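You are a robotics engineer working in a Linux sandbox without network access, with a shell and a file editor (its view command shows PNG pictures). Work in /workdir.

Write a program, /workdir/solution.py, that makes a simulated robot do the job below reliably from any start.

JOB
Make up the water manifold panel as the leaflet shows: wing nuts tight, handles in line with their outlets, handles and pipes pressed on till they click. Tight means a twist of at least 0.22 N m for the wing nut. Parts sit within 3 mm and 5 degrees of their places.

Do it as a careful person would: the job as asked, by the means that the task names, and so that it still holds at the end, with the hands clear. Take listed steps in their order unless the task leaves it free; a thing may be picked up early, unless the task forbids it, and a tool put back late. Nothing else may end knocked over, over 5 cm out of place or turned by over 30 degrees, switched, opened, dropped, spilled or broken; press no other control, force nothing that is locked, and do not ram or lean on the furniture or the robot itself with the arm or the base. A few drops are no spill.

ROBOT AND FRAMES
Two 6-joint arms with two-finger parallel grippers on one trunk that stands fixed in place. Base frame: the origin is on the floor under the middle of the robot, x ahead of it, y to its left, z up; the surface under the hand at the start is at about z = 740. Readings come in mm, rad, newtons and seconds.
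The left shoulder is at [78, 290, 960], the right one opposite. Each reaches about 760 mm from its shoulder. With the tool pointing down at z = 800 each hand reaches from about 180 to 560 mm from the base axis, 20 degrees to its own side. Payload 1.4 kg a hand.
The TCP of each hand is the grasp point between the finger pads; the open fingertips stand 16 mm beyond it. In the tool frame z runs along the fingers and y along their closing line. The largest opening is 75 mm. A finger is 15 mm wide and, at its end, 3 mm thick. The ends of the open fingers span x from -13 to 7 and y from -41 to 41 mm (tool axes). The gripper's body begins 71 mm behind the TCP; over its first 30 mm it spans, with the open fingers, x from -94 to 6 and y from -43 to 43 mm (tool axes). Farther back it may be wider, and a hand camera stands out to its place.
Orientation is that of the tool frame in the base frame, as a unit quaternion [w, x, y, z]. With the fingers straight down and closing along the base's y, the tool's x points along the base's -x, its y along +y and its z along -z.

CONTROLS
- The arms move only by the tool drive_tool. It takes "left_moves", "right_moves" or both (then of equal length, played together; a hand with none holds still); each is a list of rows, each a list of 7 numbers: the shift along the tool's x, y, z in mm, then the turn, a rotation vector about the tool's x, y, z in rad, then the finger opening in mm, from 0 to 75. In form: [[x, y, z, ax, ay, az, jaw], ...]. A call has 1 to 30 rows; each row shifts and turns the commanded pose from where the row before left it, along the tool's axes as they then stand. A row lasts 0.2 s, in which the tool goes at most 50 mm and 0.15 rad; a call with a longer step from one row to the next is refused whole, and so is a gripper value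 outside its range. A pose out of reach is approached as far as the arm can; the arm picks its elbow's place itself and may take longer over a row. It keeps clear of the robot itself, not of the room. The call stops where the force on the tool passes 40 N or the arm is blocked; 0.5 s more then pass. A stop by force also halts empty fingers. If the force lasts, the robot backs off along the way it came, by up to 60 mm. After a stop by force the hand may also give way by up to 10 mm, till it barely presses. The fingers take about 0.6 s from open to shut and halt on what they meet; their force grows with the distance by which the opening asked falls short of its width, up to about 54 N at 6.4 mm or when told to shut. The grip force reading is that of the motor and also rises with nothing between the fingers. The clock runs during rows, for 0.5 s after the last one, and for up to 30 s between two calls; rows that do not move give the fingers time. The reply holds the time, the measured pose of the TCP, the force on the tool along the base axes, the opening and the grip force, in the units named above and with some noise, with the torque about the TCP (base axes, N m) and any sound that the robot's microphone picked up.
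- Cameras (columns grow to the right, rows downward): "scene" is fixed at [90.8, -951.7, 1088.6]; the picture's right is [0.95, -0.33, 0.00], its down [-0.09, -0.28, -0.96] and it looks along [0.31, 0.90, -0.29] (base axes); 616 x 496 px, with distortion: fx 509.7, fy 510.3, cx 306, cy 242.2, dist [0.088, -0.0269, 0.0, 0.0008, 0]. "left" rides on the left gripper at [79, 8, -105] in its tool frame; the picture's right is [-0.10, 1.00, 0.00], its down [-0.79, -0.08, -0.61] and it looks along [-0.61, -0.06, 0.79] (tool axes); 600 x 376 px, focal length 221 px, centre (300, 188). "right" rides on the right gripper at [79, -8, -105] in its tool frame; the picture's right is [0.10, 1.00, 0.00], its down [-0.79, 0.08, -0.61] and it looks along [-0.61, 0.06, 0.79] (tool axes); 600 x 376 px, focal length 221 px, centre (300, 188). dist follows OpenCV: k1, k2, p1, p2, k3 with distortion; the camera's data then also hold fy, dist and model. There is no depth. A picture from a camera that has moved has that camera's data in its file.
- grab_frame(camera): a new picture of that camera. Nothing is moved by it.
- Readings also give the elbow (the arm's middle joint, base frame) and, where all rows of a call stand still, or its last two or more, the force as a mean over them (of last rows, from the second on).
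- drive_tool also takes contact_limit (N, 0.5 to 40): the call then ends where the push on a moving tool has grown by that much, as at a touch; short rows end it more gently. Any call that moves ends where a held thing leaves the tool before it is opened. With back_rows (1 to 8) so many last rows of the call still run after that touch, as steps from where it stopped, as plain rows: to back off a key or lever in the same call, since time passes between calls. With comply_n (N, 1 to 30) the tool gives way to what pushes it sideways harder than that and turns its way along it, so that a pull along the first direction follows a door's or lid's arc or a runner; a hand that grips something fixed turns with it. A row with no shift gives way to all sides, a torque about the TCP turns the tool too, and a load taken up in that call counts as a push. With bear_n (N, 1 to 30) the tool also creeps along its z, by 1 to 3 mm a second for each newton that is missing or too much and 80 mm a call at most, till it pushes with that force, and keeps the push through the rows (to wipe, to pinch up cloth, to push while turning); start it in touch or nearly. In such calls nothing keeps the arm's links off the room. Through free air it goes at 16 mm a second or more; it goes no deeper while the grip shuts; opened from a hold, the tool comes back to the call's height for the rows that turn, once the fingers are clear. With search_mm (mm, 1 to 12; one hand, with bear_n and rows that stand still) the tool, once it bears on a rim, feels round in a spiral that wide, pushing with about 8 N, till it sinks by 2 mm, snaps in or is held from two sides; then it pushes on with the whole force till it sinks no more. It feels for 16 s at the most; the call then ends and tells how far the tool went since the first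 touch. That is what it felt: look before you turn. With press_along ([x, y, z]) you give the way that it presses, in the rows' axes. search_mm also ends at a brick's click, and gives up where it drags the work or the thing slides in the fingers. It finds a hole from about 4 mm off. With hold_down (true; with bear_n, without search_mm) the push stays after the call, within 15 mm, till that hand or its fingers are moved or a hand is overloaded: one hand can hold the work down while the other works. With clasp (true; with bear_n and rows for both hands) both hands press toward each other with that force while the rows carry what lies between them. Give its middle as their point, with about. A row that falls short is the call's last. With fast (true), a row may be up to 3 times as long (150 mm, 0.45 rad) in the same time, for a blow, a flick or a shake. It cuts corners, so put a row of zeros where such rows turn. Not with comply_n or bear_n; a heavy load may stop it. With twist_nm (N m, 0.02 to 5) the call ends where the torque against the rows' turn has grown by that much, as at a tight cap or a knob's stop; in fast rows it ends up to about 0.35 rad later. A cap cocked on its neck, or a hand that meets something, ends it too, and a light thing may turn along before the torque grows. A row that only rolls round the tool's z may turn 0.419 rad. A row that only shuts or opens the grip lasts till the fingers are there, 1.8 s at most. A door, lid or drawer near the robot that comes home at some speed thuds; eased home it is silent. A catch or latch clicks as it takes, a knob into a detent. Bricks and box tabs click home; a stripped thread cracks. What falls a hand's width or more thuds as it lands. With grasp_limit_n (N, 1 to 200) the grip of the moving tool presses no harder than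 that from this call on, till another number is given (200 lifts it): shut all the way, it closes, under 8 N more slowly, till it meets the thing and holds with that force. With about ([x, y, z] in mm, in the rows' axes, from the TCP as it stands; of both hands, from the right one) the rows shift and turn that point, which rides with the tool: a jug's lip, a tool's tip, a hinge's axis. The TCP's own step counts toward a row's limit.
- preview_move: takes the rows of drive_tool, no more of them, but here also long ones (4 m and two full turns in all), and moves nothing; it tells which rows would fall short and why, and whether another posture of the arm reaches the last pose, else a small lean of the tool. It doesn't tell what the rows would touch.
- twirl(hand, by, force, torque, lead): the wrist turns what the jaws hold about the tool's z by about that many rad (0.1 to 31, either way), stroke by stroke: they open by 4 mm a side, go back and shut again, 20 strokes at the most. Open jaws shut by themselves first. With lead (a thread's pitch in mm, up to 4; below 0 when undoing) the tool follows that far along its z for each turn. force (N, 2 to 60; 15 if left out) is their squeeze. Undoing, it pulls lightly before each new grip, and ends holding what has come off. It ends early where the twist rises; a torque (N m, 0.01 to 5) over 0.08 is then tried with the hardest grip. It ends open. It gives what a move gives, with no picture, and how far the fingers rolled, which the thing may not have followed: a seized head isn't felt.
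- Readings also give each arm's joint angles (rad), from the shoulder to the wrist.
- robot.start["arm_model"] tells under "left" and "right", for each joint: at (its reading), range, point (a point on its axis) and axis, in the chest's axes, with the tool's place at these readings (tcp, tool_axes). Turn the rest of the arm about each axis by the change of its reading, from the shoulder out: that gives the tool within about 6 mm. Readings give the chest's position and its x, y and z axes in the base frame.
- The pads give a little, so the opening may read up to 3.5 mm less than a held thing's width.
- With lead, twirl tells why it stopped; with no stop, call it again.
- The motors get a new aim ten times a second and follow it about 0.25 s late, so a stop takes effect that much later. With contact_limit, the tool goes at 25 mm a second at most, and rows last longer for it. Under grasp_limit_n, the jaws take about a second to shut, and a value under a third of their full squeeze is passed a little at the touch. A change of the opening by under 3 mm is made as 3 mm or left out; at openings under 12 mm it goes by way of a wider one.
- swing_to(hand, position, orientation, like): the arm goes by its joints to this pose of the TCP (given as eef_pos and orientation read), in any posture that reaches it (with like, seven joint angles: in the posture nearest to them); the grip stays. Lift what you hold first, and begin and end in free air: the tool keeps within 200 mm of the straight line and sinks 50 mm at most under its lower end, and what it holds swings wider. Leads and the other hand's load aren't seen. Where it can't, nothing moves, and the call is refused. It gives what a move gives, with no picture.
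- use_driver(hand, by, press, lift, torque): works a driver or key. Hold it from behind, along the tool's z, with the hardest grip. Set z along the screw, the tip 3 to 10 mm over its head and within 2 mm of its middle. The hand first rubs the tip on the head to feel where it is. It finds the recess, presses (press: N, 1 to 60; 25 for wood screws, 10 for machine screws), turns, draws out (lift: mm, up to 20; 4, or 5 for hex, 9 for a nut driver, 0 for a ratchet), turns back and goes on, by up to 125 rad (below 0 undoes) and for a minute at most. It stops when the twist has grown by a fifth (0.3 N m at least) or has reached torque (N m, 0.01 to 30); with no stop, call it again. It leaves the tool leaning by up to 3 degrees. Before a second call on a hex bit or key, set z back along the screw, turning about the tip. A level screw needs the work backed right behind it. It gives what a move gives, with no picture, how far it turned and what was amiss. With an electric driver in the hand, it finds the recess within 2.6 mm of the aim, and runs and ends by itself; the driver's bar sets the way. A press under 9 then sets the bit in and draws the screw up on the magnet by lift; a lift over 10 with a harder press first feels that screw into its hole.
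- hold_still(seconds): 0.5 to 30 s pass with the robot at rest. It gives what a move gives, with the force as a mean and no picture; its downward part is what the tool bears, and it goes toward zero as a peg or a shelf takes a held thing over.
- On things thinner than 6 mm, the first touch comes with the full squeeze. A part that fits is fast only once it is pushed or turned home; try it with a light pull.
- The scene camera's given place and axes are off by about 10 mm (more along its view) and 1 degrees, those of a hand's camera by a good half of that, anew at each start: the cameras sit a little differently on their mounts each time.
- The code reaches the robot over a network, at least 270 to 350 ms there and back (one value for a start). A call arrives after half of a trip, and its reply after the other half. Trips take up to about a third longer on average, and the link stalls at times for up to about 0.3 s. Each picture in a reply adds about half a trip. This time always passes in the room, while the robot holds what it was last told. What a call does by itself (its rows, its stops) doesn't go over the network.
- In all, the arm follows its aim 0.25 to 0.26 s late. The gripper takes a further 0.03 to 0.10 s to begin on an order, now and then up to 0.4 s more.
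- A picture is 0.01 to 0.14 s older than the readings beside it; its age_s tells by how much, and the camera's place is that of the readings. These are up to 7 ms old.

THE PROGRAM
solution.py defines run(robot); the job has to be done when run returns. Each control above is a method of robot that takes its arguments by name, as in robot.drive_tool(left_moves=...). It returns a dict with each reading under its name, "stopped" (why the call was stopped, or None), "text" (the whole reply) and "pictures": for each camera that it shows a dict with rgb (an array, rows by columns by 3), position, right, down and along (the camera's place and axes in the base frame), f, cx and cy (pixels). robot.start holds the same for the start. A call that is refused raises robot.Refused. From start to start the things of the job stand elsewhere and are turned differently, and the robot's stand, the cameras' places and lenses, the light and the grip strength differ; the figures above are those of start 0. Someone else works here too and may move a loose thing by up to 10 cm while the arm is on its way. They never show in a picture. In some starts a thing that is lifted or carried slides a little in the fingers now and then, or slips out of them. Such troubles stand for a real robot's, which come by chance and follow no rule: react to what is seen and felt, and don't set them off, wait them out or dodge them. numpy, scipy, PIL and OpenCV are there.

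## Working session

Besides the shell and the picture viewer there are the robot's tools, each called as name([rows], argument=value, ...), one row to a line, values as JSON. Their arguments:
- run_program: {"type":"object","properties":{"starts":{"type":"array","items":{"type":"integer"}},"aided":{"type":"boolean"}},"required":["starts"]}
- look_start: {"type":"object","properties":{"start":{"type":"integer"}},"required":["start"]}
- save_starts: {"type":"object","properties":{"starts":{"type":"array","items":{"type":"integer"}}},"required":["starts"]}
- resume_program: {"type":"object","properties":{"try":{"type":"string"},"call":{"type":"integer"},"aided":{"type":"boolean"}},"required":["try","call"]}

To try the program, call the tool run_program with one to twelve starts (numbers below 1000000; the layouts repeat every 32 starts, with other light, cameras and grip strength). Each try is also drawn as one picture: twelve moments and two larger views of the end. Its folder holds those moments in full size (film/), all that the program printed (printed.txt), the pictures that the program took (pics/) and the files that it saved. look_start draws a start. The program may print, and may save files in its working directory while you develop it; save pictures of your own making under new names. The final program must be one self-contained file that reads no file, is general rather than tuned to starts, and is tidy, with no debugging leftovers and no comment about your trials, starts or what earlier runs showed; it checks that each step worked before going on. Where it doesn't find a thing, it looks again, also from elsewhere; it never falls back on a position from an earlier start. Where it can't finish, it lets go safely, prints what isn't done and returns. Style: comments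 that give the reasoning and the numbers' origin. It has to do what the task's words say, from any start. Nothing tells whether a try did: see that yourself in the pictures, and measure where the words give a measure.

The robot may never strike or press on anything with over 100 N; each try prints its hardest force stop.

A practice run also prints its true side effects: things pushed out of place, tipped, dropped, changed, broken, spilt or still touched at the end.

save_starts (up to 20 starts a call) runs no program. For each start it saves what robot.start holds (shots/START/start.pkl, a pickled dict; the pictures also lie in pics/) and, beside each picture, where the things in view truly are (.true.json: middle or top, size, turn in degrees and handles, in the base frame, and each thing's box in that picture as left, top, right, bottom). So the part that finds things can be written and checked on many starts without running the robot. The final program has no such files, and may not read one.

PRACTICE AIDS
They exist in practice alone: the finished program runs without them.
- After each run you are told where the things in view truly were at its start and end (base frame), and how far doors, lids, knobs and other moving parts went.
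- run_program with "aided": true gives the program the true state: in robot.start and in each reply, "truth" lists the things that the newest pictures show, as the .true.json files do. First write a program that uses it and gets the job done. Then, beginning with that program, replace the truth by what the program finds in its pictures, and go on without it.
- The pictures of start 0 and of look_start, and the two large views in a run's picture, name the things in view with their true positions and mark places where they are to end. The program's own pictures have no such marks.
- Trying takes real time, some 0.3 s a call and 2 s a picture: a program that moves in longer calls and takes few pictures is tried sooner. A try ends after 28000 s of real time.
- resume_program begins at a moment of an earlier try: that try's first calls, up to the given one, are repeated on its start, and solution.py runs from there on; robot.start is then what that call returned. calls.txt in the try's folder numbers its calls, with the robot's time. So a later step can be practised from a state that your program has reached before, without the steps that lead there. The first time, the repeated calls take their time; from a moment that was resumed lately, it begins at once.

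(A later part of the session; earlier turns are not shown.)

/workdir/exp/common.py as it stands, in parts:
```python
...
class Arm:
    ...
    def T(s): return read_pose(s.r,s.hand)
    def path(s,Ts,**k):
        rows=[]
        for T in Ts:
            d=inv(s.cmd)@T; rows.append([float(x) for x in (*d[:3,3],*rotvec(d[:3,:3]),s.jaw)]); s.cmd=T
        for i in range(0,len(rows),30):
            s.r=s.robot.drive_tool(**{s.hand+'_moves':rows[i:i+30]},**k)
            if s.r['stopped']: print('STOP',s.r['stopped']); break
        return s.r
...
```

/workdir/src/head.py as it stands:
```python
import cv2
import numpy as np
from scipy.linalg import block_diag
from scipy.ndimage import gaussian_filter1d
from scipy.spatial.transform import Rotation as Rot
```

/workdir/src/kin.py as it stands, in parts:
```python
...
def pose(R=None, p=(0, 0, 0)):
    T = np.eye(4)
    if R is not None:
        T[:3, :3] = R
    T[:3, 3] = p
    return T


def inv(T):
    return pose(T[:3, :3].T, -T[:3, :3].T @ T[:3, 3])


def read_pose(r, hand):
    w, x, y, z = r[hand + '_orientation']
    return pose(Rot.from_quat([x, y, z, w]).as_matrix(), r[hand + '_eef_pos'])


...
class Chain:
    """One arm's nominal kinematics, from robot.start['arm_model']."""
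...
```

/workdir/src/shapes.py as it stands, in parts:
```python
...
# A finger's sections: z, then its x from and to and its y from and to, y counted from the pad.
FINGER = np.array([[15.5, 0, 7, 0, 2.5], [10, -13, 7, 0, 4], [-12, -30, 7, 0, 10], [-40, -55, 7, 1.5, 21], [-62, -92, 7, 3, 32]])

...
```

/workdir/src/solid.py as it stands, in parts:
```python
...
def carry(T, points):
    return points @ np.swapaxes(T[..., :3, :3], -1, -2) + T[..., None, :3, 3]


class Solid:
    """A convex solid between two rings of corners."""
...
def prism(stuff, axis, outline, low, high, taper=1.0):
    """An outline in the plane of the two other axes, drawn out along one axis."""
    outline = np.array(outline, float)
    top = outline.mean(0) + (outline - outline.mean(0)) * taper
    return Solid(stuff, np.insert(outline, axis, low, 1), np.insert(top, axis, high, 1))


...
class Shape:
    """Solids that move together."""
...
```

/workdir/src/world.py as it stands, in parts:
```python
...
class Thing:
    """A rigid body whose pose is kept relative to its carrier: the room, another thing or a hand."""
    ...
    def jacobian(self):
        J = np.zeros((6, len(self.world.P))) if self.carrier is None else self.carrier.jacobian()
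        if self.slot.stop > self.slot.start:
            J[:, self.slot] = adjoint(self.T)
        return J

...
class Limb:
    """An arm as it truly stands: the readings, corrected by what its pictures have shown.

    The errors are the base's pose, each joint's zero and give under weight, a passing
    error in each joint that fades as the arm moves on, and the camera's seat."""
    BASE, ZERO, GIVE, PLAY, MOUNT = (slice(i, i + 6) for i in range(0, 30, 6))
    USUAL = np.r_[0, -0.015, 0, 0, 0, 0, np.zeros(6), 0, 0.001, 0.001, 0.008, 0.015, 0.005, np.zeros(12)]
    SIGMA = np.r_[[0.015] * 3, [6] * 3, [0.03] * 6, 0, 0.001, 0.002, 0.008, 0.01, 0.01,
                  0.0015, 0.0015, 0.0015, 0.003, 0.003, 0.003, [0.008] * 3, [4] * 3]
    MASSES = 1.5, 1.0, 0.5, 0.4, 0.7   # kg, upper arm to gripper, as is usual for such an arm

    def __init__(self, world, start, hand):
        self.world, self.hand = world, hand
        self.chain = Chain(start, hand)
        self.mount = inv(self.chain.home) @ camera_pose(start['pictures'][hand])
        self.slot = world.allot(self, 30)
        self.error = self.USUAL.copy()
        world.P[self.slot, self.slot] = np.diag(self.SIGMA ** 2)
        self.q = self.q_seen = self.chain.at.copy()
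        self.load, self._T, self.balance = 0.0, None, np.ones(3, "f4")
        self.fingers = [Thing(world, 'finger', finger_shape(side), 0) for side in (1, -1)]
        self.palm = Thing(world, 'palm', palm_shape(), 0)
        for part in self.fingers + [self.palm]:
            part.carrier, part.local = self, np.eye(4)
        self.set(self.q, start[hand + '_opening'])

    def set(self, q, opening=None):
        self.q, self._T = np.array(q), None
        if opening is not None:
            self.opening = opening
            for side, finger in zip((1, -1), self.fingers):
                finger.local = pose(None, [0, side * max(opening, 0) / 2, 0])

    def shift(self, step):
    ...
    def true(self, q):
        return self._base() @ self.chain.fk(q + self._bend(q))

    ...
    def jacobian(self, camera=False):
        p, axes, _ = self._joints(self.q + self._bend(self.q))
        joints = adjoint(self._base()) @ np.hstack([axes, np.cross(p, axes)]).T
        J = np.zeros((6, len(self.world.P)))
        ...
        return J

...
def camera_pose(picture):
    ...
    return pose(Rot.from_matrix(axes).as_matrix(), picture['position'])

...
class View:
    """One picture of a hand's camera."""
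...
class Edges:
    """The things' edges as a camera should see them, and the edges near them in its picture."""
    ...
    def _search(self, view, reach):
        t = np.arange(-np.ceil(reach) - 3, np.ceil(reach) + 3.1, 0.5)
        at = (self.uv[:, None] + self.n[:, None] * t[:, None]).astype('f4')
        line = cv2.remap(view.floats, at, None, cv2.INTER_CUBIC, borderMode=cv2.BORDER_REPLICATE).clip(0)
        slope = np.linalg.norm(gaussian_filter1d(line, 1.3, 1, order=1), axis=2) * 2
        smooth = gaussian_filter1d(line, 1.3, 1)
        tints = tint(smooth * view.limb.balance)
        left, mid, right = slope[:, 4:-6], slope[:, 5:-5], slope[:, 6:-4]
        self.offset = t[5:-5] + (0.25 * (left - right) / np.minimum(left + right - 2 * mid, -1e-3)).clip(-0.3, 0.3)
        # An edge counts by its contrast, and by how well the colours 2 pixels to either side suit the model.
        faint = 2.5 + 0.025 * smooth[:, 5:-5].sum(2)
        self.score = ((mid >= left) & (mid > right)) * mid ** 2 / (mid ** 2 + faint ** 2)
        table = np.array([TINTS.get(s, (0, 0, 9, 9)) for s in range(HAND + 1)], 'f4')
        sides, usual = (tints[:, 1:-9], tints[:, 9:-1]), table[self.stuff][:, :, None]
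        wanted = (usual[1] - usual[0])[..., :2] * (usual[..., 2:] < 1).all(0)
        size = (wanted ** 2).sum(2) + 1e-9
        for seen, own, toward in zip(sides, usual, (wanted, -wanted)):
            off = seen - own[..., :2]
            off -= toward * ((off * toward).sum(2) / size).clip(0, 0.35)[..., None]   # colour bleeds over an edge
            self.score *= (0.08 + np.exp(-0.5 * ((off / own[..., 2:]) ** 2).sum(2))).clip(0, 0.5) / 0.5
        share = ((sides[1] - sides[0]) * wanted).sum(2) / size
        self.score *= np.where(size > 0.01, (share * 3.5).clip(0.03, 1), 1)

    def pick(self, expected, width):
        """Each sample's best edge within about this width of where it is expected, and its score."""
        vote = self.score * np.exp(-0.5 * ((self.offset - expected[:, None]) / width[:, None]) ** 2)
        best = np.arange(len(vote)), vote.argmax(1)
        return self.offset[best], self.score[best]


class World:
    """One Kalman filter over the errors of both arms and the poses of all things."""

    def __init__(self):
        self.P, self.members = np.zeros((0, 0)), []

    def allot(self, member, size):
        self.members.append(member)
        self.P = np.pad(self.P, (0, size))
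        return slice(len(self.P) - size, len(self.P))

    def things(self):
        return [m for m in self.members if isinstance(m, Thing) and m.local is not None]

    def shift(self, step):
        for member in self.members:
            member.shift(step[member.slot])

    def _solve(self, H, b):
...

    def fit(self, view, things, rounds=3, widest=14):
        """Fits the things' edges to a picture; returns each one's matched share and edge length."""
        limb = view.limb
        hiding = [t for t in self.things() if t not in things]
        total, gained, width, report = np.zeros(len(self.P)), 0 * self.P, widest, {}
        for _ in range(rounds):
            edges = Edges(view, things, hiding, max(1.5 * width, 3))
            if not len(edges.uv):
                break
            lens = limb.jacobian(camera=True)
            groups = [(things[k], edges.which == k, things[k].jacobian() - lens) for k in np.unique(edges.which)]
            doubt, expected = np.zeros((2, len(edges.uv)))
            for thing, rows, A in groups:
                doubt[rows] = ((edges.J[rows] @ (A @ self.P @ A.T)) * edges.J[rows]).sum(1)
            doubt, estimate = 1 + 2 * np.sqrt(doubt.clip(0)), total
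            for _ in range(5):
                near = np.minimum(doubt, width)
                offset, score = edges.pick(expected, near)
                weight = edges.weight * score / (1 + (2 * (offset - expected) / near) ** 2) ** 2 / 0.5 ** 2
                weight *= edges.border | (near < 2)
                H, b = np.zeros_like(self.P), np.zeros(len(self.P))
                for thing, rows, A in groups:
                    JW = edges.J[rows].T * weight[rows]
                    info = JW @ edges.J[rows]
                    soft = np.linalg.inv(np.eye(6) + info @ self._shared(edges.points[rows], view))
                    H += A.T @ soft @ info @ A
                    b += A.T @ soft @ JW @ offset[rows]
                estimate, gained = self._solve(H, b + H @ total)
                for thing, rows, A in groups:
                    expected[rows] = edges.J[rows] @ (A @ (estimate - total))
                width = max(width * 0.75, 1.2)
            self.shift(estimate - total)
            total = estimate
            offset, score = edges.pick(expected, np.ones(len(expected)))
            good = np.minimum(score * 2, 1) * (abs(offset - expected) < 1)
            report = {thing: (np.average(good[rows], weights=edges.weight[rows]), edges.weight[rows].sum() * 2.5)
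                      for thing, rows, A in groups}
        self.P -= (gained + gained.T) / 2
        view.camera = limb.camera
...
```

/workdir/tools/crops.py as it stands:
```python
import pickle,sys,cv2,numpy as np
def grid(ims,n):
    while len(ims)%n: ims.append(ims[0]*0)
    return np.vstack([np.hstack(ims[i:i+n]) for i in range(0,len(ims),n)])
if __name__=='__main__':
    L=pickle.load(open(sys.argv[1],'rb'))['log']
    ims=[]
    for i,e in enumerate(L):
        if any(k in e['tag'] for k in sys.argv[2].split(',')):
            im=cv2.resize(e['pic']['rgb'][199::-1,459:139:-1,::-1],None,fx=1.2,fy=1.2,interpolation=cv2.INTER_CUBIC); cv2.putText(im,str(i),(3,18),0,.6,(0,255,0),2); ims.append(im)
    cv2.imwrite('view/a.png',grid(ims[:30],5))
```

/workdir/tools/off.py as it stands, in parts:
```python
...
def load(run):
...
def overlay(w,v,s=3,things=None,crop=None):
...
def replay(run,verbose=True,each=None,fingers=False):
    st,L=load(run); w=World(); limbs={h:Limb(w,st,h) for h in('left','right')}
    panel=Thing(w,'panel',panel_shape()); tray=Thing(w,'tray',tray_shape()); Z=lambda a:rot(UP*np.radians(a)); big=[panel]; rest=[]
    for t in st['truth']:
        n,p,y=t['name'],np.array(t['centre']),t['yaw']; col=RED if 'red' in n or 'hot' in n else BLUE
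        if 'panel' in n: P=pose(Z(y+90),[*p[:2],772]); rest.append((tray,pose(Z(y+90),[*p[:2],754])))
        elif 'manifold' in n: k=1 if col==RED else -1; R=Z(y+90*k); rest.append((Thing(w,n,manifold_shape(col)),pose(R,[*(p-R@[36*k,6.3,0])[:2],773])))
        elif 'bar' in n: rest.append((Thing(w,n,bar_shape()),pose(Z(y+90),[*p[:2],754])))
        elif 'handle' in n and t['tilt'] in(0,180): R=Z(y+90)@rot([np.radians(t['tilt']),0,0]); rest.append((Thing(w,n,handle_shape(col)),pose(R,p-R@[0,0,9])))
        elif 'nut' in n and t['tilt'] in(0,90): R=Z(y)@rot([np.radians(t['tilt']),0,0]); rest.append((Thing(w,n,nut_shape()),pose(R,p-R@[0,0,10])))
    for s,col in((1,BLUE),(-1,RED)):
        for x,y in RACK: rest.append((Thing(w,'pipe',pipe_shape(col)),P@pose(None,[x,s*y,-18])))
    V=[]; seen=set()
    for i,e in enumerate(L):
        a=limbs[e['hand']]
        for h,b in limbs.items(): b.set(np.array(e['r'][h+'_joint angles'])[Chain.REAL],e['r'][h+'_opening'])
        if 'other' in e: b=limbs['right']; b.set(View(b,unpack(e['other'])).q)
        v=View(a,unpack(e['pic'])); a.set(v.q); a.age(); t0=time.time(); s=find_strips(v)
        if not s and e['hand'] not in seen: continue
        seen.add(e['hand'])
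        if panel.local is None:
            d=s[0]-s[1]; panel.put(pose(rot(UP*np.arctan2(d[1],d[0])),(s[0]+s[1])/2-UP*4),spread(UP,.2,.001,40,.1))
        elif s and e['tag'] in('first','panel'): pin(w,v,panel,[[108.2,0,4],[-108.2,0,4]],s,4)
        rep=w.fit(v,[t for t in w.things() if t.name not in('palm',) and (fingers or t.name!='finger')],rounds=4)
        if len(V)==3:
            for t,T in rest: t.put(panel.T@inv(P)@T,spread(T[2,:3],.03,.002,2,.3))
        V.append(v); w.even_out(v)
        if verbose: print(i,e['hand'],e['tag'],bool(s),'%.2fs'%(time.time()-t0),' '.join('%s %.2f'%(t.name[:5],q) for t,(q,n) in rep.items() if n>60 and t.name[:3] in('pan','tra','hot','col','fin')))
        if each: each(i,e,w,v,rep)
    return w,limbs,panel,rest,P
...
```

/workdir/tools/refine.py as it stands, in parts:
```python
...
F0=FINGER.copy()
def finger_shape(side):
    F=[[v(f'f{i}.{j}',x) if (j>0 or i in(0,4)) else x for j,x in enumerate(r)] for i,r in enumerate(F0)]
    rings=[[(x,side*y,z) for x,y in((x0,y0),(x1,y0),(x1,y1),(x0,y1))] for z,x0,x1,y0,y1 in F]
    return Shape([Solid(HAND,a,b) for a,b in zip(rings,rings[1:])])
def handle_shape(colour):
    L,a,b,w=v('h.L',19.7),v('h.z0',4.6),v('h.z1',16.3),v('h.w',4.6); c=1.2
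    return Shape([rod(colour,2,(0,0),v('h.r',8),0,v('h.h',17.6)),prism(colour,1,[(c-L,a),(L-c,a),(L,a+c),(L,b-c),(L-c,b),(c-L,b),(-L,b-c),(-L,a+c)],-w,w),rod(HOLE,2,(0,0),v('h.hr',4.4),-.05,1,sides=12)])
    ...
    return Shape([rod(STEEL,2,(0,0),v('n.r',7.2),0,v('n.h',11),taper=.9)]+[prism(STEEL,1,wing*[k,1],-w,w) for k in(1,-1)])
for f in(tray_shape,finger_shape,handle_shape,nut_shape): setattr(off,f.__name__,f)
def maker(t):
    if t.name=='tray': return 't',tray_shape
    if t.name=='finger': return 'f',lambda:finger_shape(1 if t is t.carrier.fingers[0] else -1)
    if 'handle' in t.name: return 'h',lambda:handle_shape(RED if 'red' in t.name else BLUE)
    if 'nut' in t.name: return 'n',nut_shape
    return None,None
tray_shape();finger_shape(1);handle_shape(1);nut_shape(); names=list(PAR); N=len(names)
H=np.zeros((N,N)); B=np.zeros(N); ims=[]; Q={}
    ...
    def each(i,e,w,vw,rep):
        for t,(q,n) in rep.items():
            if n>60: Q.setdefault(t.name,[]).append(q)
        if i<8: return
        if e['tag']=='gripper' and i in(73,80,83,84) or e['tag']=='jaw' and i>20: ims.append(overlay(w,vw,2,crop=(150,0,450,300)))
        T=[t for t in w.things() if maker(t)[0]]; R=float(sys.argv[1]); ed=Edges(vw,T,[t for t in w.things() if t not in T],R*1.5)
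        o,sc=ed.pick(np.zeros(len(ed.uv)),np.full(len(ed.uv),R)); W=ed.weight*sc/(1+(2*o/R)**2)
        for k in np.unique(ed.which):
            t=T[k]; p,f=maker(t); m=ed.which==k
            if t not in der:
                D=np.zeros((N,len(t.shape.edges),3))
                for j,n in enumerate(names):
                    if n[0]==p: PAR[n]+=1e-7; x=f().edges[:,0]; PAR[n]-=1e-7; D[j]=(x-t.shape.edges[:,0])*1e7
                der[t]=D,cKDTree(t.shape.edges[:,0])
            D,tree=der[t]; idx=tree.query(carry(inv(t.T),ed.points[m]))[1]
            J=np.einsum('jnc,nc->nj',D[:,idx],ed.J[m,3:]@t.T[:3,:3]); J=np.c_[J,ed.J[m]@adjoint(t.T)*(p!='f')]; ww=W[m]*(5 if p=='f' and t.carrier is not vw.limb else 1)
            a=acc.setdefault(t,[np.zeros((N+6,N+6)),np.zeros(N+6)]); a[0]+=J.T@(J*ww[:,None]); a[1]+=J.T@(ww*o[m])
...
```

View /workdir/view/a.png

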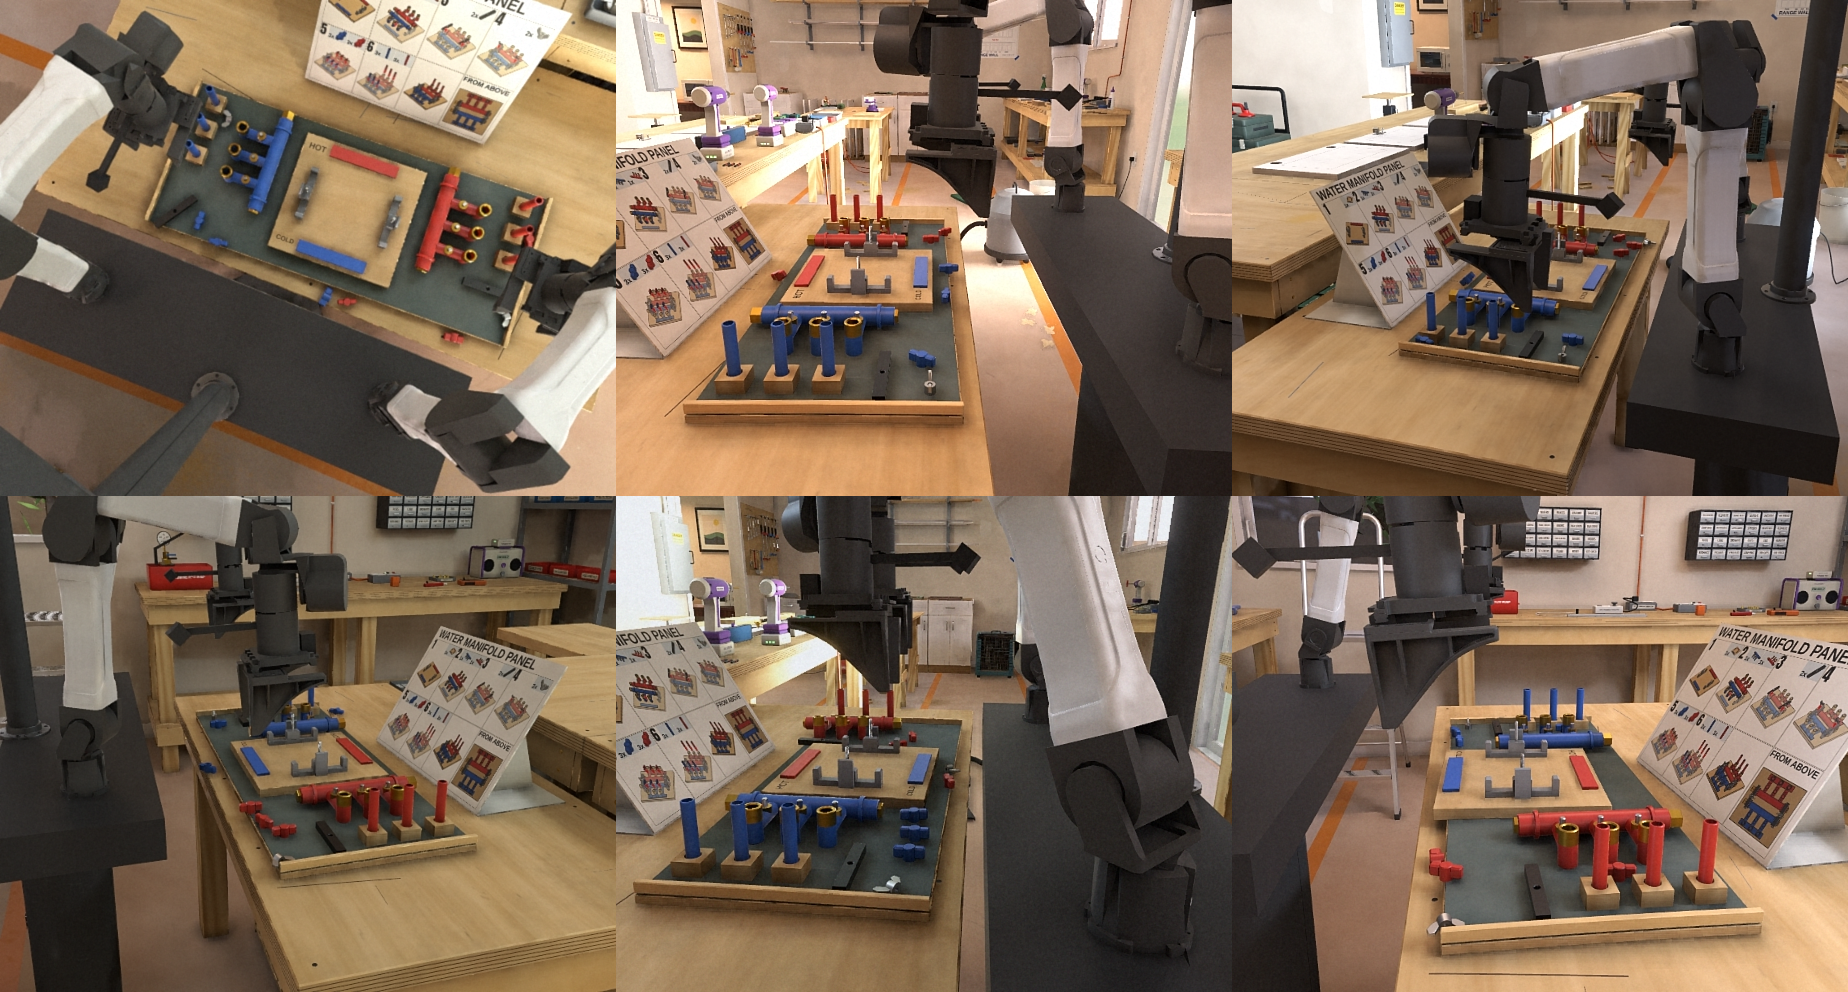

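```bash
cd /workdir && cat > /tmp/m.py <<'E'
import sys; sys.path.insert(0,'/workdir/tools')
from off import *
def ray(n,u,v):
    st=pickle.load(open(f'shots/{n}/start.pkl','rb')); p=st['pictures']['scene']; s=p['rgb'].shape[1]/616,p['rgb'].shape[0]/496
    K=np.array([[p['f'],0,p['cx']],[0,p.get('fy',p['f']),p['cy']],[0,0,1]])
    x=cv2.undistortPoints(np.array([[[u*s[0],v*s[1]]]],float),K,np.array(p.get('dist',[0]*5),float))[0,0]
    C=camera_pose(p); return C[:3,3],C[:3,:3]@[*x,1],st
def hit(n,u,v,ax,val):
    o,d,_=ray(n,u,v); return o+d*(val-o[ax])/d[ax]
print('plate',hit(6,52,207,2,893),hit(6,470,378,2,893),hit(18,1660-1232,228,2,893),hit(18,1627-1232,403,2,893),hit(29,165,820-496,2,893))
print('leaflet 6 (391,-104)',hit(6,305,77,2,740),hit(6,488,143,2,740))
a=hit(29,380,252,2,740);b=hit(29,486,320,2,740); print('29 (484,-45)',a,b,hit(29,440,130,1,a[1]),hit(29,575,149,1,b[1]))
a=hit(18,1391-1232,327,2,740); print('18 (440,-190)',a,hit(18,1283-1232,194,1,a[1]))
a=hit(4,661-616,357,2,740); print('4 (484,-126)',a)
a=hit(19,1766-1232,867-496,2,740);b=hit(19,1643-1232,765-496,2,740); print('19 (490,-40)',a,b,hit(19,1717-1232,626-496,1,b[1]))
for n,u,v,h in((4,1070-616,98,'left'),(18,1611-1232,206,'left'),(2,963-616,558-496,'left'),(19,1248-1232,555-496,'right')):
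    o,d,st=ray(n,u,v); T=read_pose(st,h); print('cam',n,carry(inv(T),hit(n,u,v,1,T[1,3])[None]))
for n,u,v,h in((4,877-616,68,'left'),(4,877-616,12,'left'),(4,932-616,70,'left'),(4,978-616,70,'left'),(18,1430-1232,175,'left'),(18,1430-1232,120,'left')):
    o,d,st=ray(n,u,v); T=read_pose(st,h); print('wrist',n,carry(inv(T),hit(n,u,v,1,T[1,3])[None]))
c=Chain(st,'left'); print(c.lo,c.hi,c.zero,c.sense,c.wrist); c=Chain(st,'right'); print(c.lo,c.hi,c.zero)
print(st['truth'][0] if 'truth' in st else st.keys())
E
OMP_NUM_THREADS=1 python3 /tmp/m.py; python3 -c "
import json,glob
t=json.load(open(glob.glob('/workdir/shots/0/pics/*scene.true.json')[0]))
t=t if isinstance(t,list) else t.get('things',t)
for x in t[:16]: print(x)" | cut -c1-260
```

```text
plate [171.483 414.826 893.   ] [ 161.984 -426.675  893.   ] [ 195.554 -231.584  893.   ] [150.639 483.865 893.   ] [ 151.568 -495.568  893.   ]
leaflet 6 (391,-104) [650.637  90.294 740.   ] [ 655.417 -347.112  740.   ]
29 (484,-45) [670.515  44.083 740.   ] [ 716.243 -327.618  740.   ] [ 798.942   44.083 1008.021] [ 850.417 -327.618 1035.855]
18 (440,-190) [675.738  84.537 740.   ] [885.601  84.537 993.108]
4 (484,-126) [767.201 115.198 740.   ]
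19 (490,-40) [ 729.085 -313.747  740.   ] [700.682  68.834 740.   ] [821.205  68.834 995.302]
cam 4 [[  93.44    -1.191 -126.627]]
cam 18 [[  99.357    1.479 -114.211]]
cam 2 [[  61.868   -0.741 -120.687]]
cam 19 [[  89.398   -1.588 -116.011]]
wrist 4 [[-131.06     0.987 -159.03 ]]
wrist 4 [[-129.462    0.854 -216.659]]
wrist 4 [[ -67.264    0.353 -157.316]]
wrist 4 [[ -14.239   -0.177 -157.397]]
wrist 18 [[-126.119   -0.186 -138.435]]
wrist 18 [[-121.736    0.248 -205.181]]
[-2.583 -1.536  0.035 -1.536  0.035 -2.059] [3.019 2.059 3.054 1.536 3.107 2.059] [-0.    -0.001  0.241 -0.24   1.571  0.   ] [-1.  1.  1.  1.  1. -1.] [ -43.982    0.05  -166.304]
[-2.583 -1.536  0.035 -1.536  0.035 -2.059] [3.019 2.059 3.054 1.536 3.107 2.059] [-0.    -0.     0.24  -0.24   1.571 -0.   ]
dict_keys(['stopped', 'text', 'time', 'left_eef_pos', 'left_orientation', 'left_force', 'left_ft_torque', 'left_opening', 'left_grasp_force', 'left_joint angles', 'left_elbow', 'right_eef_pos', 'right_orientation', 'right_force', 'right_ft_torque', 'right_opening', 'right_grasp_force', 'right_joint angles', 'right_elbow', 'chest position', 'chest axes', 'pictures', 'arm_model'])
{'name': 'manifold panel', 'centre': [440.0, -133.0, 796.0], 'size': [270.0, 260.0, 84.0], 'yaw': -90.0, 'tilt': 0, 'foot_top_z': [754.0, 838.0], 'box': [246, 214, 434, 309]}
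{'name': 'hot manifold', 'centre': [482.0, -356.0, 779.0], 'size': [232.0, 110.0, 51.0], 'yaw': -180.0, 'tilt': 0, 'foot_top_z': [754.0, 805.0], 'box': [333, 276, 473, 338]}
{'name': 'clamp bar', 'centre': [379.0, -464.0, 760.0], 'size': [16.0, 104.0, 12.0], 'yaw': 0.0, 'tilt': 0, 'foot_top_z': [754.0, 766.0], 'box': [366, 335, 420, 384]}
{'name': 'cold manifold', 'centre': [480.0, 89.0, 779.0], 'size': [232.0, 110.0, 51.0], 'yaw': 0.0, 'tilt': 0, 'foot_top_z': [754.0, 805.0], 'box': [265, 206, 366, 244]}
{'name': 'clamp bar', 'centre': [377.0, 196.0, 760.0], 'size': [16.0, 104.0, 12.0], 'yaw': 0.0, 'tilt': 0, 'foot_top_z': [754.0, 766.0], 'box': [246, 217, 264, 233]}
{'name': 'wing nut', 'centre': [326.0, -352.0, 761.0], 'size': [38.0, 15.0, 20.0], 'yaw': 35.0, 'tilt': 90, 'foot_top_z': [754.0, 769.0], 'box': [308, 319, 330, 334]}
{'name': 'red valve handle', 'centre': [288.0, -493.0, 763.0], 'size': [16.0, 40.0, 18.0], 'yaw': -154.0, 'tilt': 0, 'foot_top_z': [754.0, 772.0], 'box': [317, 371, 348, 397]}
{'name': 'red pipe stub', 'centre': [566.0, -478.0, 799.0], 'size': [16.0, 16.0, 90.0], 'yaw': -90.0, 'tilt': 0, 'foot_top_z': [754.0, 844.0], 'box': [517, 278, 538, 334]}
{'name': 'red valve handle', 'centre': [236.0, -397.0, 749.0], 'size': [16.0, 40.0, 18.0], 'yaw': 44.0, 'tilt': 180, 'foot_top_z': [740.0, 758.0], 'box': [250, 352, 280, 373]}
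{'name': 'red pipe stub', 'centre': [506.0, -478.0, 799.0], 'size': [16.0, 16.0, 90.0], 'yaw': -90.0, 'tilt': 0, 'foot_top_z': [754.0, 844.0], 'box': [478, 284, 499, 342]}
{'name': 'red valve handle', 'centre': [331.0, -436.0, 763.0], 'size': [16.0, 40.0, 18.0], 'yaw': 102.0, 'tilt': 0, 'foot_top_z': [754.0, 772.0], 'box': [332, 342, 360, 363]}
{'name': 'red pipe stub', 'centre': [446.0, -478.0, 799.0], 'size': [16.0, 16.0, 90.0], 'yaw': -90.0, 'tilt': 0, 'foot_top_z': [754.0, 844.0], 'box': [438, 291, 456, 350]}
{'name': 'wing nut', 'centre': [328.0, 210.0, 761.0], 'size': [38.0, 15.0, 20.0], 'yaw': 30.0, 'tilt': 90, 'foot_top_z': [754.0, 769.0], 'box': [228, 221, 242, 229]}
{'name': 'blue valve handle', 'centre': [265.0, -8.0, 748.0], 'size': [16.0, 40.0, 18.0], 'yaw': 0.0, 'tilt': 87, 'foot_top_z': [739.0, 756.0], 'box': [221, 258, 232, 269]}
{'name': 'blue pipe stub', 'centre': [564.0, 212.0, 799.0], 'size': [16.0, 16.0, 90.0], 'yaw': -90.0, 'tilt': 0, 'foot_top_z': [754.0, 844.0], 'box': [321, 186, 328, 212]}
{'name': 'blue valve handle', 'centre': [264.0, 206.0, 748.0], 'size': [16.0, 40.0, 18.0], 'yaw': 44.0, 'tilt': 88, 'foot_top_z': [739.0, 757.0], 'box': [203, 230, 212, 238]}
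```

```bash
cd /workdir
python3 - <<'E'
import re
s=open('src/world.py').read()
old=s[s.index("    def pick(self, expected, width):"):s.index("class World:")]
new='''    def pick(self, expected, width):
        """Each sample's best edge within about this width of where it is expected, and its score."""
        vote = self.score * np.exp(-0.5 * ((self.offset - expected[:, None]) / width[:, None]) ** 2)
        best = np.arange(len(vote)), vote.argmax(1)
        return self.offset[best], self.score[best]

    def trial(self, rows, mean, cov, width):
        """The motion that puts most samples on edges, by ever narrower random trials, and that share."""
        J, middle = self.J[rows], self.score.shape[1] // 2
        while True:
            width = max(width * 0.55, 0.8)
            table = gaussian_filter1d(maximum_filter1d(self.score[rows], 2 * int(width * 1.5) + 1, 1), width, 1)
            table[:, [0, -1]] = 0
            scale = np.sqrt(np.diag(cov)) + 1e-9
            size, axes = np.linalg.eigh(cov / np.outer(scale, scale))
            x = mean + DICE.normal(size=(1200, 6)) * np.sqrt(size.clip(0)) @ axes.T * scale
            at = np.rint(2 * x @ J.T + middle).astype(int).clip(0, 2 * middle)
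            share = table[np.arange(len(J)), at] @ self.weight[rows] / self.weight[rows].sum()
            best = x[np.argsort(-share)[:30]]
            if width == 0.8:
                return best[0], share.max()
            mean, cov = best.mean(0), 1.5 * np.cov(best.T) + 0.03 * cov


'''
s=s.replace(old,new)
s=s.replace('''    def fit(self, view, things, rounds=3, widest=14):''','''    def _guess(self, edges, groups):
        """A first estimate for the fit: the things are tried in turn, the largest first."""
        P, estimate = self.P.copy(), np.zeros(len(self.P))
        for thing, rows, A in sorted(groups, key=lambda group: -edges.weight[group[1]].sum()):
            rows = np.nonzero(rows & edges.border)[0]
            rows = rows[::len(rows) // 150 + 1]
            mean, cov, J = A @ estimate, A @ P @ A.T, edges.J[rows]
            doubt = np.sqrt(((J @ cov) * J).sum() / max(len(rows), 1))
            if doubt > 0.8 and len(rows) > 12:
                motion, share = edges.trial(rows, mean, cov, doubt)
                if share > 0.3:
                    H = 12 * J.T @ J / len(rows)
                    gain = P @ A.T @ np.linalg.solve(H @ cov + np.eye(6), H)
                    estimate, P = estimate + gain @ (motion - mean), P - gain @ A @ P
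        return estimate

    def fit(self, view, things, rounds=2, reach=18):''')
old=s[s.index("        total, gained, width, report ="):s.index("                near = np.minimum(doubt, width)")]
new='''        total, gained, width, report = np.zeros(len(self.P)), 0 * self.P, 3.5, {}
        for turn in range(rounds):
            edges = Edges(view, things, hiding, 3 if turn else reach)
            if not len(edges.uv):
                break
            lens = limb.jacobian(camera=True)
            groups = [(things[k], edges.which == k, things[k].jacobian() - lens) for k in np.unique(edges.which)]
            estimate = total if turn else self._guess(edges, groups)
            doubt, expected = np.zeros((2, len(edges.uv)))
            for thing, rows, A in groups:
                doubt[rows] = ((edges.J[rows] @ (A @ self.P @ A.T)) * edges.J[rows]).sum(1)
                expected[rows] = edges.J[rows] @ (A @ (estimate - total))
            doubt = 1 + 2 * np.sqrt(doubt.clip(0))
            for _ in range(4):
'''
s=s.replace(old,new).replace("width = max(width * 0.75, 1.2)","width = max(width * 0.85, 1.2)")
open('src/world.py','w').write(s)
s=open('src/head.py').read().replace("import gaussian_filter1d","import gaussian_filter1d, maximum_filter1d")
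s+="\nDICE = np.random.default_rng(1)   # for the searches that go by random trials\n"
open('src/head.py','w').write(s)
s=open('src/shapes.py').read()
old=s[s.index("FINGER = "):]
new='''FINGER = np.array([[15.5, -3.9, 5.2, 0.4, 1.6], [13, -7, 6, 0.1, 2], [10, -10.2, 6.4, 0, 2.4], [0, -18.5, 6, 0.3, 4.3],
                   [-12, -28.6, 5.6, 0.7, 7.2], [-26, -40, 5.1, 1, 12.8], [-40, -56, 4.6, 1.3, 19.5]])


def finger_shape(side):
    rings = [[(x, side * y, z) for x, y in ((x0, y0), (x1, y0), (x1, y1), (x0, y1))] for z, x0, x1, y0, y1 in FINGER]
    return Shape([Solid(HAND, a, b) for a, b in zip(rings, rings[1:])])


def palm_shape():
    """The fingers' roots, the gripper's body and the wrist, a little generous: it only hides things."""
    return Shape([prism(HAND, 1, [(7, -38), (-56, -38), (-96, -58), (-96, -72), (7, -72)], -66, 66),
                  box(HAND, -96, 8, -45, 45, -104, -72), box(HAND, -135, -10, -36, 36, -220, -104)])
'''
open('src/shapes.py','w').write(s.replace(old,new))
s=open('tools/off.py').read().replace("rounds=4","rounds=3 if i<8 else 2")
open('tools/off.py','w').write(s)
s=open('tools/refine.py').read().replace("if (j>0 or i in(0,4))","if (j>0 or i==0)").replace("5 if p=='f' and","2 if p=='f' and")
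open('tools/refine.py','w').write(s)
import pickle
P=pickle.load(open('par.pkl','rb')); pickle.dump({k:v for k,v in P.items() if k[0]!='f'},open('par.pkl','wb')); print({n:round(float(a),1) for n,a in P.items() if n[0]!='f'})
E
cat > /tmp/f.py <<'E'
import sys; sys.path.insert(0,'/workdir/tools')
from off import *
ims=[]
for n in (0,1,2,3,4,5,6,7):
    st=pickle.load(open(f'shots/{n}/start.pkl','rb')); w=World(); limbs={h:Limb(w,st,h) for h in('left','right')}
    for h,a in limbs.items():
        v=View(a,st['pictures'][h]); a.set(v.q); t0=time.time(); rep=w.fit(v,a.fingers,3); print(n,h,a.error[24:],[round(q,2) for q,_ in rep.values()],np.sqrt(np.diag(w.P)[a.slot][24:]),'%.2f'%(time.time()-t0))
        if n<3: ims.append(overlay(w,v,2,crop=(150,130,450,300)))
cv2.imwrite('view/a.png',grid(ims,3))
E
OMP_NUM_THREADS=1 python3 /tmp/f.py
```

```text
{'t.x': 163.0, 't.y': 393.6, 't.rx': 163.1, 't.ry': 400.5, 't.bw': 18.0, 't.lip': -0.9, 't.ri': 393.4, 't.rh': 12.8, 't.bx': 0.3, 't.by': 346.0, 't.bh': 19.8, 'h.L': 19.8, 'h.z0': 3.9, 'h.z1': 16.1, 'h.w': 4.5, 'h.r': 8.0, 'h.h': 16.9, 'h.hr': 4.3, 'n.a0': 7.3, 'n.b0': 2.6, 'n.a1': 12.3, 'n.b1': 4.3, 'n.a2': 18.9, 'n.b2': 12.2, 'n.a3': 18.1, 'n.b3': 20.2, 'n.a4': 12.0, 'n.b4': 20.1, 'n.a5': 6.3, 'n.b5': 11.1, 'n.w': 0.1, 'n.r': 6.7, 'n.h': 11.4}
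0 left [-0.002  0.002  0.003  3.611  0.303 -1.194] [np.float64(0.73), np.float64(0.47)] [0.005 0.006 0.003 0.977 0.654 0.566] 0.12
0 right [-0.005  0.002 -0.009  1.212 -0.934 -6.854] [np.float64(0.84), np.float64(0.85)] [0.004 0.006 0.003 0.901 0.571 0.52 ] 0.10
1 left [ 0.    -0.008  0.002 -9.307 -0.079  3.774] [np.float64(0.57), np.float64(0.07)] [0.007 0.007 0.005 1.053 0.953 1.172] 0.09
1 right [-0.001  0.002  0.004 -3.164 -0.526  3.715] [np.float64(0.95), np.float64(0.9)] [0.004 0.006 0.003 0.848 0.492 0.462] 0.09
2 left [ 0.002 -0.005  0.003  2.434 -1.416 -3.095] [np.float64(0.88), np.float64(0.85)] [0.005 0.006 0.003 0.966 0.596 0.497] 0.11
2 right [-0.003  0.004 -0.002  7.751  1.356 -9.448] [np.float64(0.95), np.float64(0.78)] [0.004 0.006 0.003 0.944 0.586 0.544] 0.25
3 left [-0.003 -0.     0.003  0.736 -0.279  3.997] [np.float64(0.94), np.float64(0.84)] [0.004 0.005 0.003 0.818 0.494 0.446] 0.20
3 right [-0.004  0.001  0.008 -0.589  0.024  5.902] [np.float64(0.96), np.float64(0.94)] [0.004 0.006 0.002 0.817 0.484 0.439] 0.25
4 left [ 0.006 -0.003 -0.002 -5.079 -4.52  -4.861] [np.float64(0.94), np.float64(0.87)] [0.005 0.006 0.003 0.905 0.6   0.5  ] 0.17
4 right [0.003 0.004 0.005 6.313 3.086 7.377] [np.float64(0.94), np.float64(0.63)] [0.004 0.006 0.003 0.881 0.47  0.456] 0.24
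5 left [-0.01  -0.003  0.006 -7.919  3.39  -2.047] [np.float64(0.95), np.float64(0.93)] [0.004 0.006 0.003 0.861 0.53  0.472] 0.22
5 right [ 0.002  0.01   0.002 -1.033  0.535 -0.664] [np.float64(0.85), np.float64(0.95)] [0.004 0.006 0.003 0.895 0.541 0.483] 0.22
6 left [-0.001 -0.004  0.    -1.735  5.479 -9.087] [np.float64(0.96), np.float64(0.82)] [0.004 0.006 0.003 0.929 0.584 0.526] 0.22
6 right [ 0.013  0.002  0.007  3.789 -0.857 -4.124] [np.float64(0.94), np.float64(0.56)] [0.004 0.006 0.003 0.861 0.556 0.53 ] 0.20
7 left [-0.005 -0.    -0.003 -7.159 -2.086 -5.56 ] [np.float64(0.94), np.float64(0.98)] [0.004 0.006 0.003 0.908 0.569 0.502] 0.21
7 right [-0.002 -0.003  0.007 -3.049 -1.546  5.386] [np.float64(0.84), np.float64(0.92)] [0.004 0.006 0.003 0.82  0.462 0.453] 0.21
```

View /workdir/view/a.png

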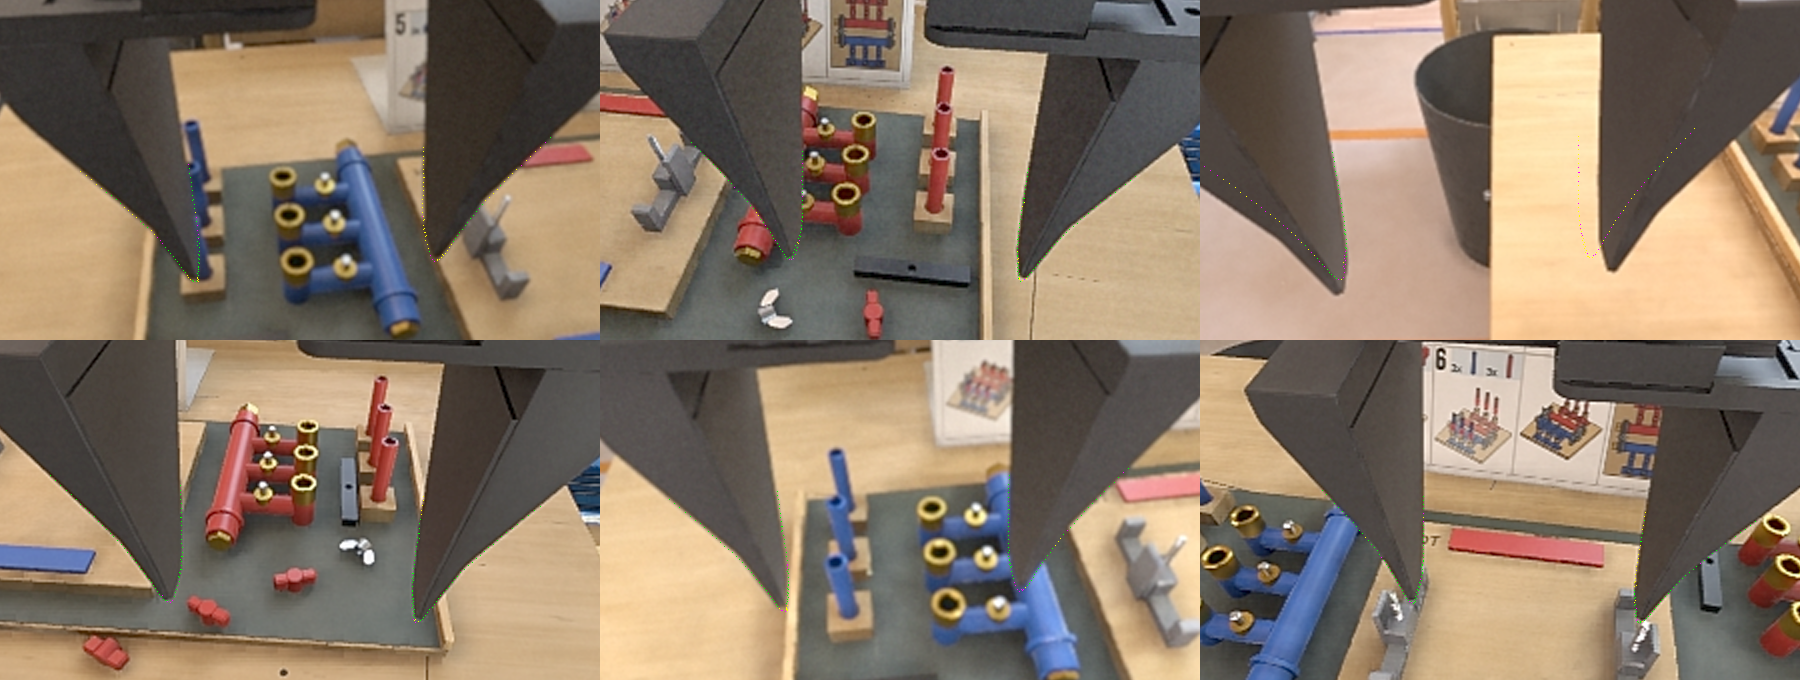

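```bash
cd /workdir && python3 - <<'E'
s=open('src/shapes.py').read()
old=s[s.index("def finger_shape"):s.index("def palm_shape")]
new='''def fingers_shape(opening):
    parts = []
    for side in (1, -1):
        rings = [[(x, side * (y + opening / 2), z) for x, y in ((x0, y0), (x1, y0), (x1, y1), (x0, y1))]
                 for z, x0, x1, y0, y1 in FINGER]
        parts += [Solid(HAND, a, b) for a, b in zip(rings, rings[1:])]
    return Shape(parts)


'''
open('src/shapes.py','w').write(s.replace(old,new))
s=open('src/world.py').read()
s=s.replace('''        self.fingers = [Thing(world, 'finger', finger_shape(side), 0) for side in (1, -1)]
        self.palm = Thing(world, 'palm', palm_shape(), 0)
        for part in self.fingers + [self.palm]:''','''        self.opening = np.inf
        self.fingers, self.palm = Thing(world, 'fingers', None, 0), Thing(world, 'palm', palm_shape(), 0)
        for part in self.fingers, self.palm:''')
s=s.replace('''        if opening is not None:
            self.opening = opening
            for side, finger in zip((1, -1), self.fingers):
                finger.local = pose(None, [0, side * max(opening, 0) / 2, 0])
''','''        if opening is not None and abs(opening - self.opening) > 0.05:
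            self.opening, self.fingers.shape = opening, fingers_shape(max(opening, 0))
''').replace("[0.008] * 3, [4] * 3]","[0.008] * 3, [5.5] * 3]")
s=s.replace('''        share = ((sides[1] - sides[0]) * wanted).sum(2) / size
''','''        darker = (self.stuff[0] == HAND) * 1. - (self.stuff[1] == HAND)   # the fingers are darker than most things
        self.score *= np.where(darker[:, None] * (smooth[:, 9:-1] - smooth[:, 1:-9]).sum(2) < 0, 0.3, 1)
        share = ((sides[1] - sides[0]) * wanted).sum(2) / size
''')
open('src/world.py','w').write(s)
s=open('tools/off.py').read().replace("t.name!='finger'","t.name!='fingers'").replace("        if not s and e['hand'] not in seen: continue\n","        if e['tag']=='first' and fingers: w.fit(v,[a.fingers],3,32)\n        if not s and e['hand'] not in seen: continue\n")
open('tools/off.py','w').write(s)
s=open('tools/refine.py').read()
old=s[s.index("def finger_shape"):s.index("def handle_shape")]
s=s.replace(old,'''def fingers_shape(o):
    F=[[v(f'f{i}.{j}',x) if (j>0 or i==0) else x for j,x in enumerate(r)] for i,r in enumerate(F0)]; P=[]
    for side in(1,-1):
        rings=[[(x,side*(y+o/2),z) for x,y in((x0,y0),(x1,y0),(x1,y1),(x0,y1))] for z,x0,x1,y0,y1 in F]
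        P+=[Solid(HAND,a,b) for a,b in zip(rings,rings[1:])]
    return Shape(P)
''').replace("tray_shape,finger_shape","tray_shape,fingers_shape").replace("finger_shape(1);","fingers_shape(1);")
s=s.replace("if t.name=='finger': return 'f',lambda:finger_shape(1 if t is t.carrier.fingers[0] else -1)","if t.name=='fingers': return 'f',lambda:fingers_shape(0 if t.carrier.opening<0 else t.carrier.opening)")
s=s.replace("            if t not in der:","            key=(t,round(t.carrier.opening/2)) if p=='f' else t\n            if key not in der:").replace("der[t]=D,cKDTree(t.shape.edges[:,0])","der[key]=D,cKDTree(t.shape.edges[:,0])").replace("D,tree=der[t]","D,tree=der[key]")
open('tools/refine.py','w').write(s)
E
sed -i 's/w.fit(v,a.fingers,3)/w.fit(v,[a.fingers],3,32)/; s/for n in (0,1,2,3,4,5,6,7)/for n in [n for n in range(32) if n!=14]/' /tmp/f.py; OMP_NUM_THREADS=1 python3 /tmp/f.py | awk '{printf "%s%s %s | ", $1, substr($2,1,1), $0 ~ /float64/ ? substr($0, index($0,"float64")+8,4) : ""}'; echo
python3 - <<'E'
import pickle
D=pickle.load(open('/workdir/runs/005_start0/log.pkl','rb'))
for e in D['log'][:6]: print(e['r']['right_opening'],e['r']['right_eef_pos'],e['r']['right_orientation'],e['r']['right_joint angles'],e['r']['right_force'],e['pic']['position'],e['pic']['along'])
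print(e['r'].keys())
E
(export OMP_NUM_THREADS=1; for R in 1.5 1.2 1.2 1; do FING=1 python3 tools/refine.py $R 005_start0 005_start10 005_start13 | tail -3; done > /tmp/refine.log 2>&1 &)
```

```text
0l 0.19 | 0r 0.76 | 1l 0.71 | 1r 0.93 | 2l 0.85 | 2r 0.84 | 3l 0.9) | 3r 0.87 | 4l 0.9) | 4r 0.76 | 5l 0.94 | 5r 0.85 | 6l 0.82 | 6r 0.65 | 7l 0.83 | 7r 0.86 | 8l 0.78 | 8r 0.88 | 9l 0.82 | 9r 0.92 | 10l 0.35 | 10r 0.23 | 11l 0.95 | 11r 0.85 | 12l 0.9) | 12r 0.87 | 13l 0.83 | 13r 0.87 | 15l 0.77 | 15r 0.93 | 16l 0.58 | 16r 0.61 | 17l 0.08 | 17r 0.26 | 18l 0.81 | 18r 0.8) | 19l 0.7) | 19r 0.77 | 20l 0.88 | 20r 0.88 | 21l 0.18 | 21r 0.79 | 22l 0.78 | 22r 0.83 | 23l 0.68 | 23r 0.77 | 24l 0.76 | 24r 0.71 | 25l 0.9) | 25r 0.75 | 26l 0.73 | 26r 0.86 | 27l 0.76 | 27r 0.79 | 28l 0.14 | 28r 0.6) | 29l 0.77 | 29r 0.66 | 30l 0.68 | 30r 0.73 | 31l 0.57 | 31r 0.69 | 
75.0 [299.8, -283.8, 989.6] [0.049, -0.004, 0.999, 0.003] [0.058, -0.044, 0.0, 1.819, 1.269, 1.571, 0.049] [4.2, 0.1, 2.1] [ 211.4 -292.7 1087.1] [ 0.6824  0.0704 -0.7275]
49.9 [299.8, -283.9, 989.5] [0.049, -0.004, 0.999, 0.003] [0.058, -0.044, 0.0, 1.819, 1.269, 1.569, 0.049] [0.3, 0.5, 0.2] [ 211.5 -292.7 1087. ] [ 0.6822  0.0703 -0.7278]
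25.1 [299.5, -283.7, 989.4] [0.049, -0.004, 0.999, 0.003] [0.058, -0.044, 0.0, 1.819, 1.269, 1.569, 0.049] [4.4, 0.6, 2.2] [ 211.2 -292.6 1086.9] [ 0.6818  0.0707 -0.7281]
0.0 [299.5, -283.9, 989.3] [0.048, -0.004, 0.999, 0.003] [0.058, -0.044, 0.0, 1.819, 1.269, 1.569, 0.049] [0.5, 0.2, 0.0] [ 211.3 -292.7 1086.9] [ 0.6815  0.0704 -0.7284]
0.0 [434.7, -266.5, 934.6] [0.073, -0.057, 0.994, 0.059] [0.044, 0.445, 0.0, 1.449, 1.105, 1.449, -0.063] [-7.0, 1.9, -2.3] [ 344.1 -295.6 1025.6] [ 0.6991  0.2245 -0.6789]
0.0 [420.8, -133.0, 948.7] [0.03, -0.232, 0.971, 0.049] [0.403, 0.609, 0.0, 1.141, 1.314, 1.484, -0.063] [-8.7, -2.9, -1.8] [ 350.9 -186.7 1046.9] [ 0.5427  0.4128 -0.7315]
dict_keys(['stopped', 'time', 'left_eef_pos', 'left_orientation', 'left_force', 'left_mean force', 'left_ft_torque', 'left_opening', 'left_grasp_force', 'left_joint angles', 'left_elbow', 'right_eef_pos', 'right_orientation', 'right_force', 'right_mean force', 'right_ft_torque', 'right_opening', 'right_grasp_force', 'right_joint angles', 'right_elbow', "right joints allow a turn about the tool's z of", 'chest position', 'chest axes', 'truth'])
```

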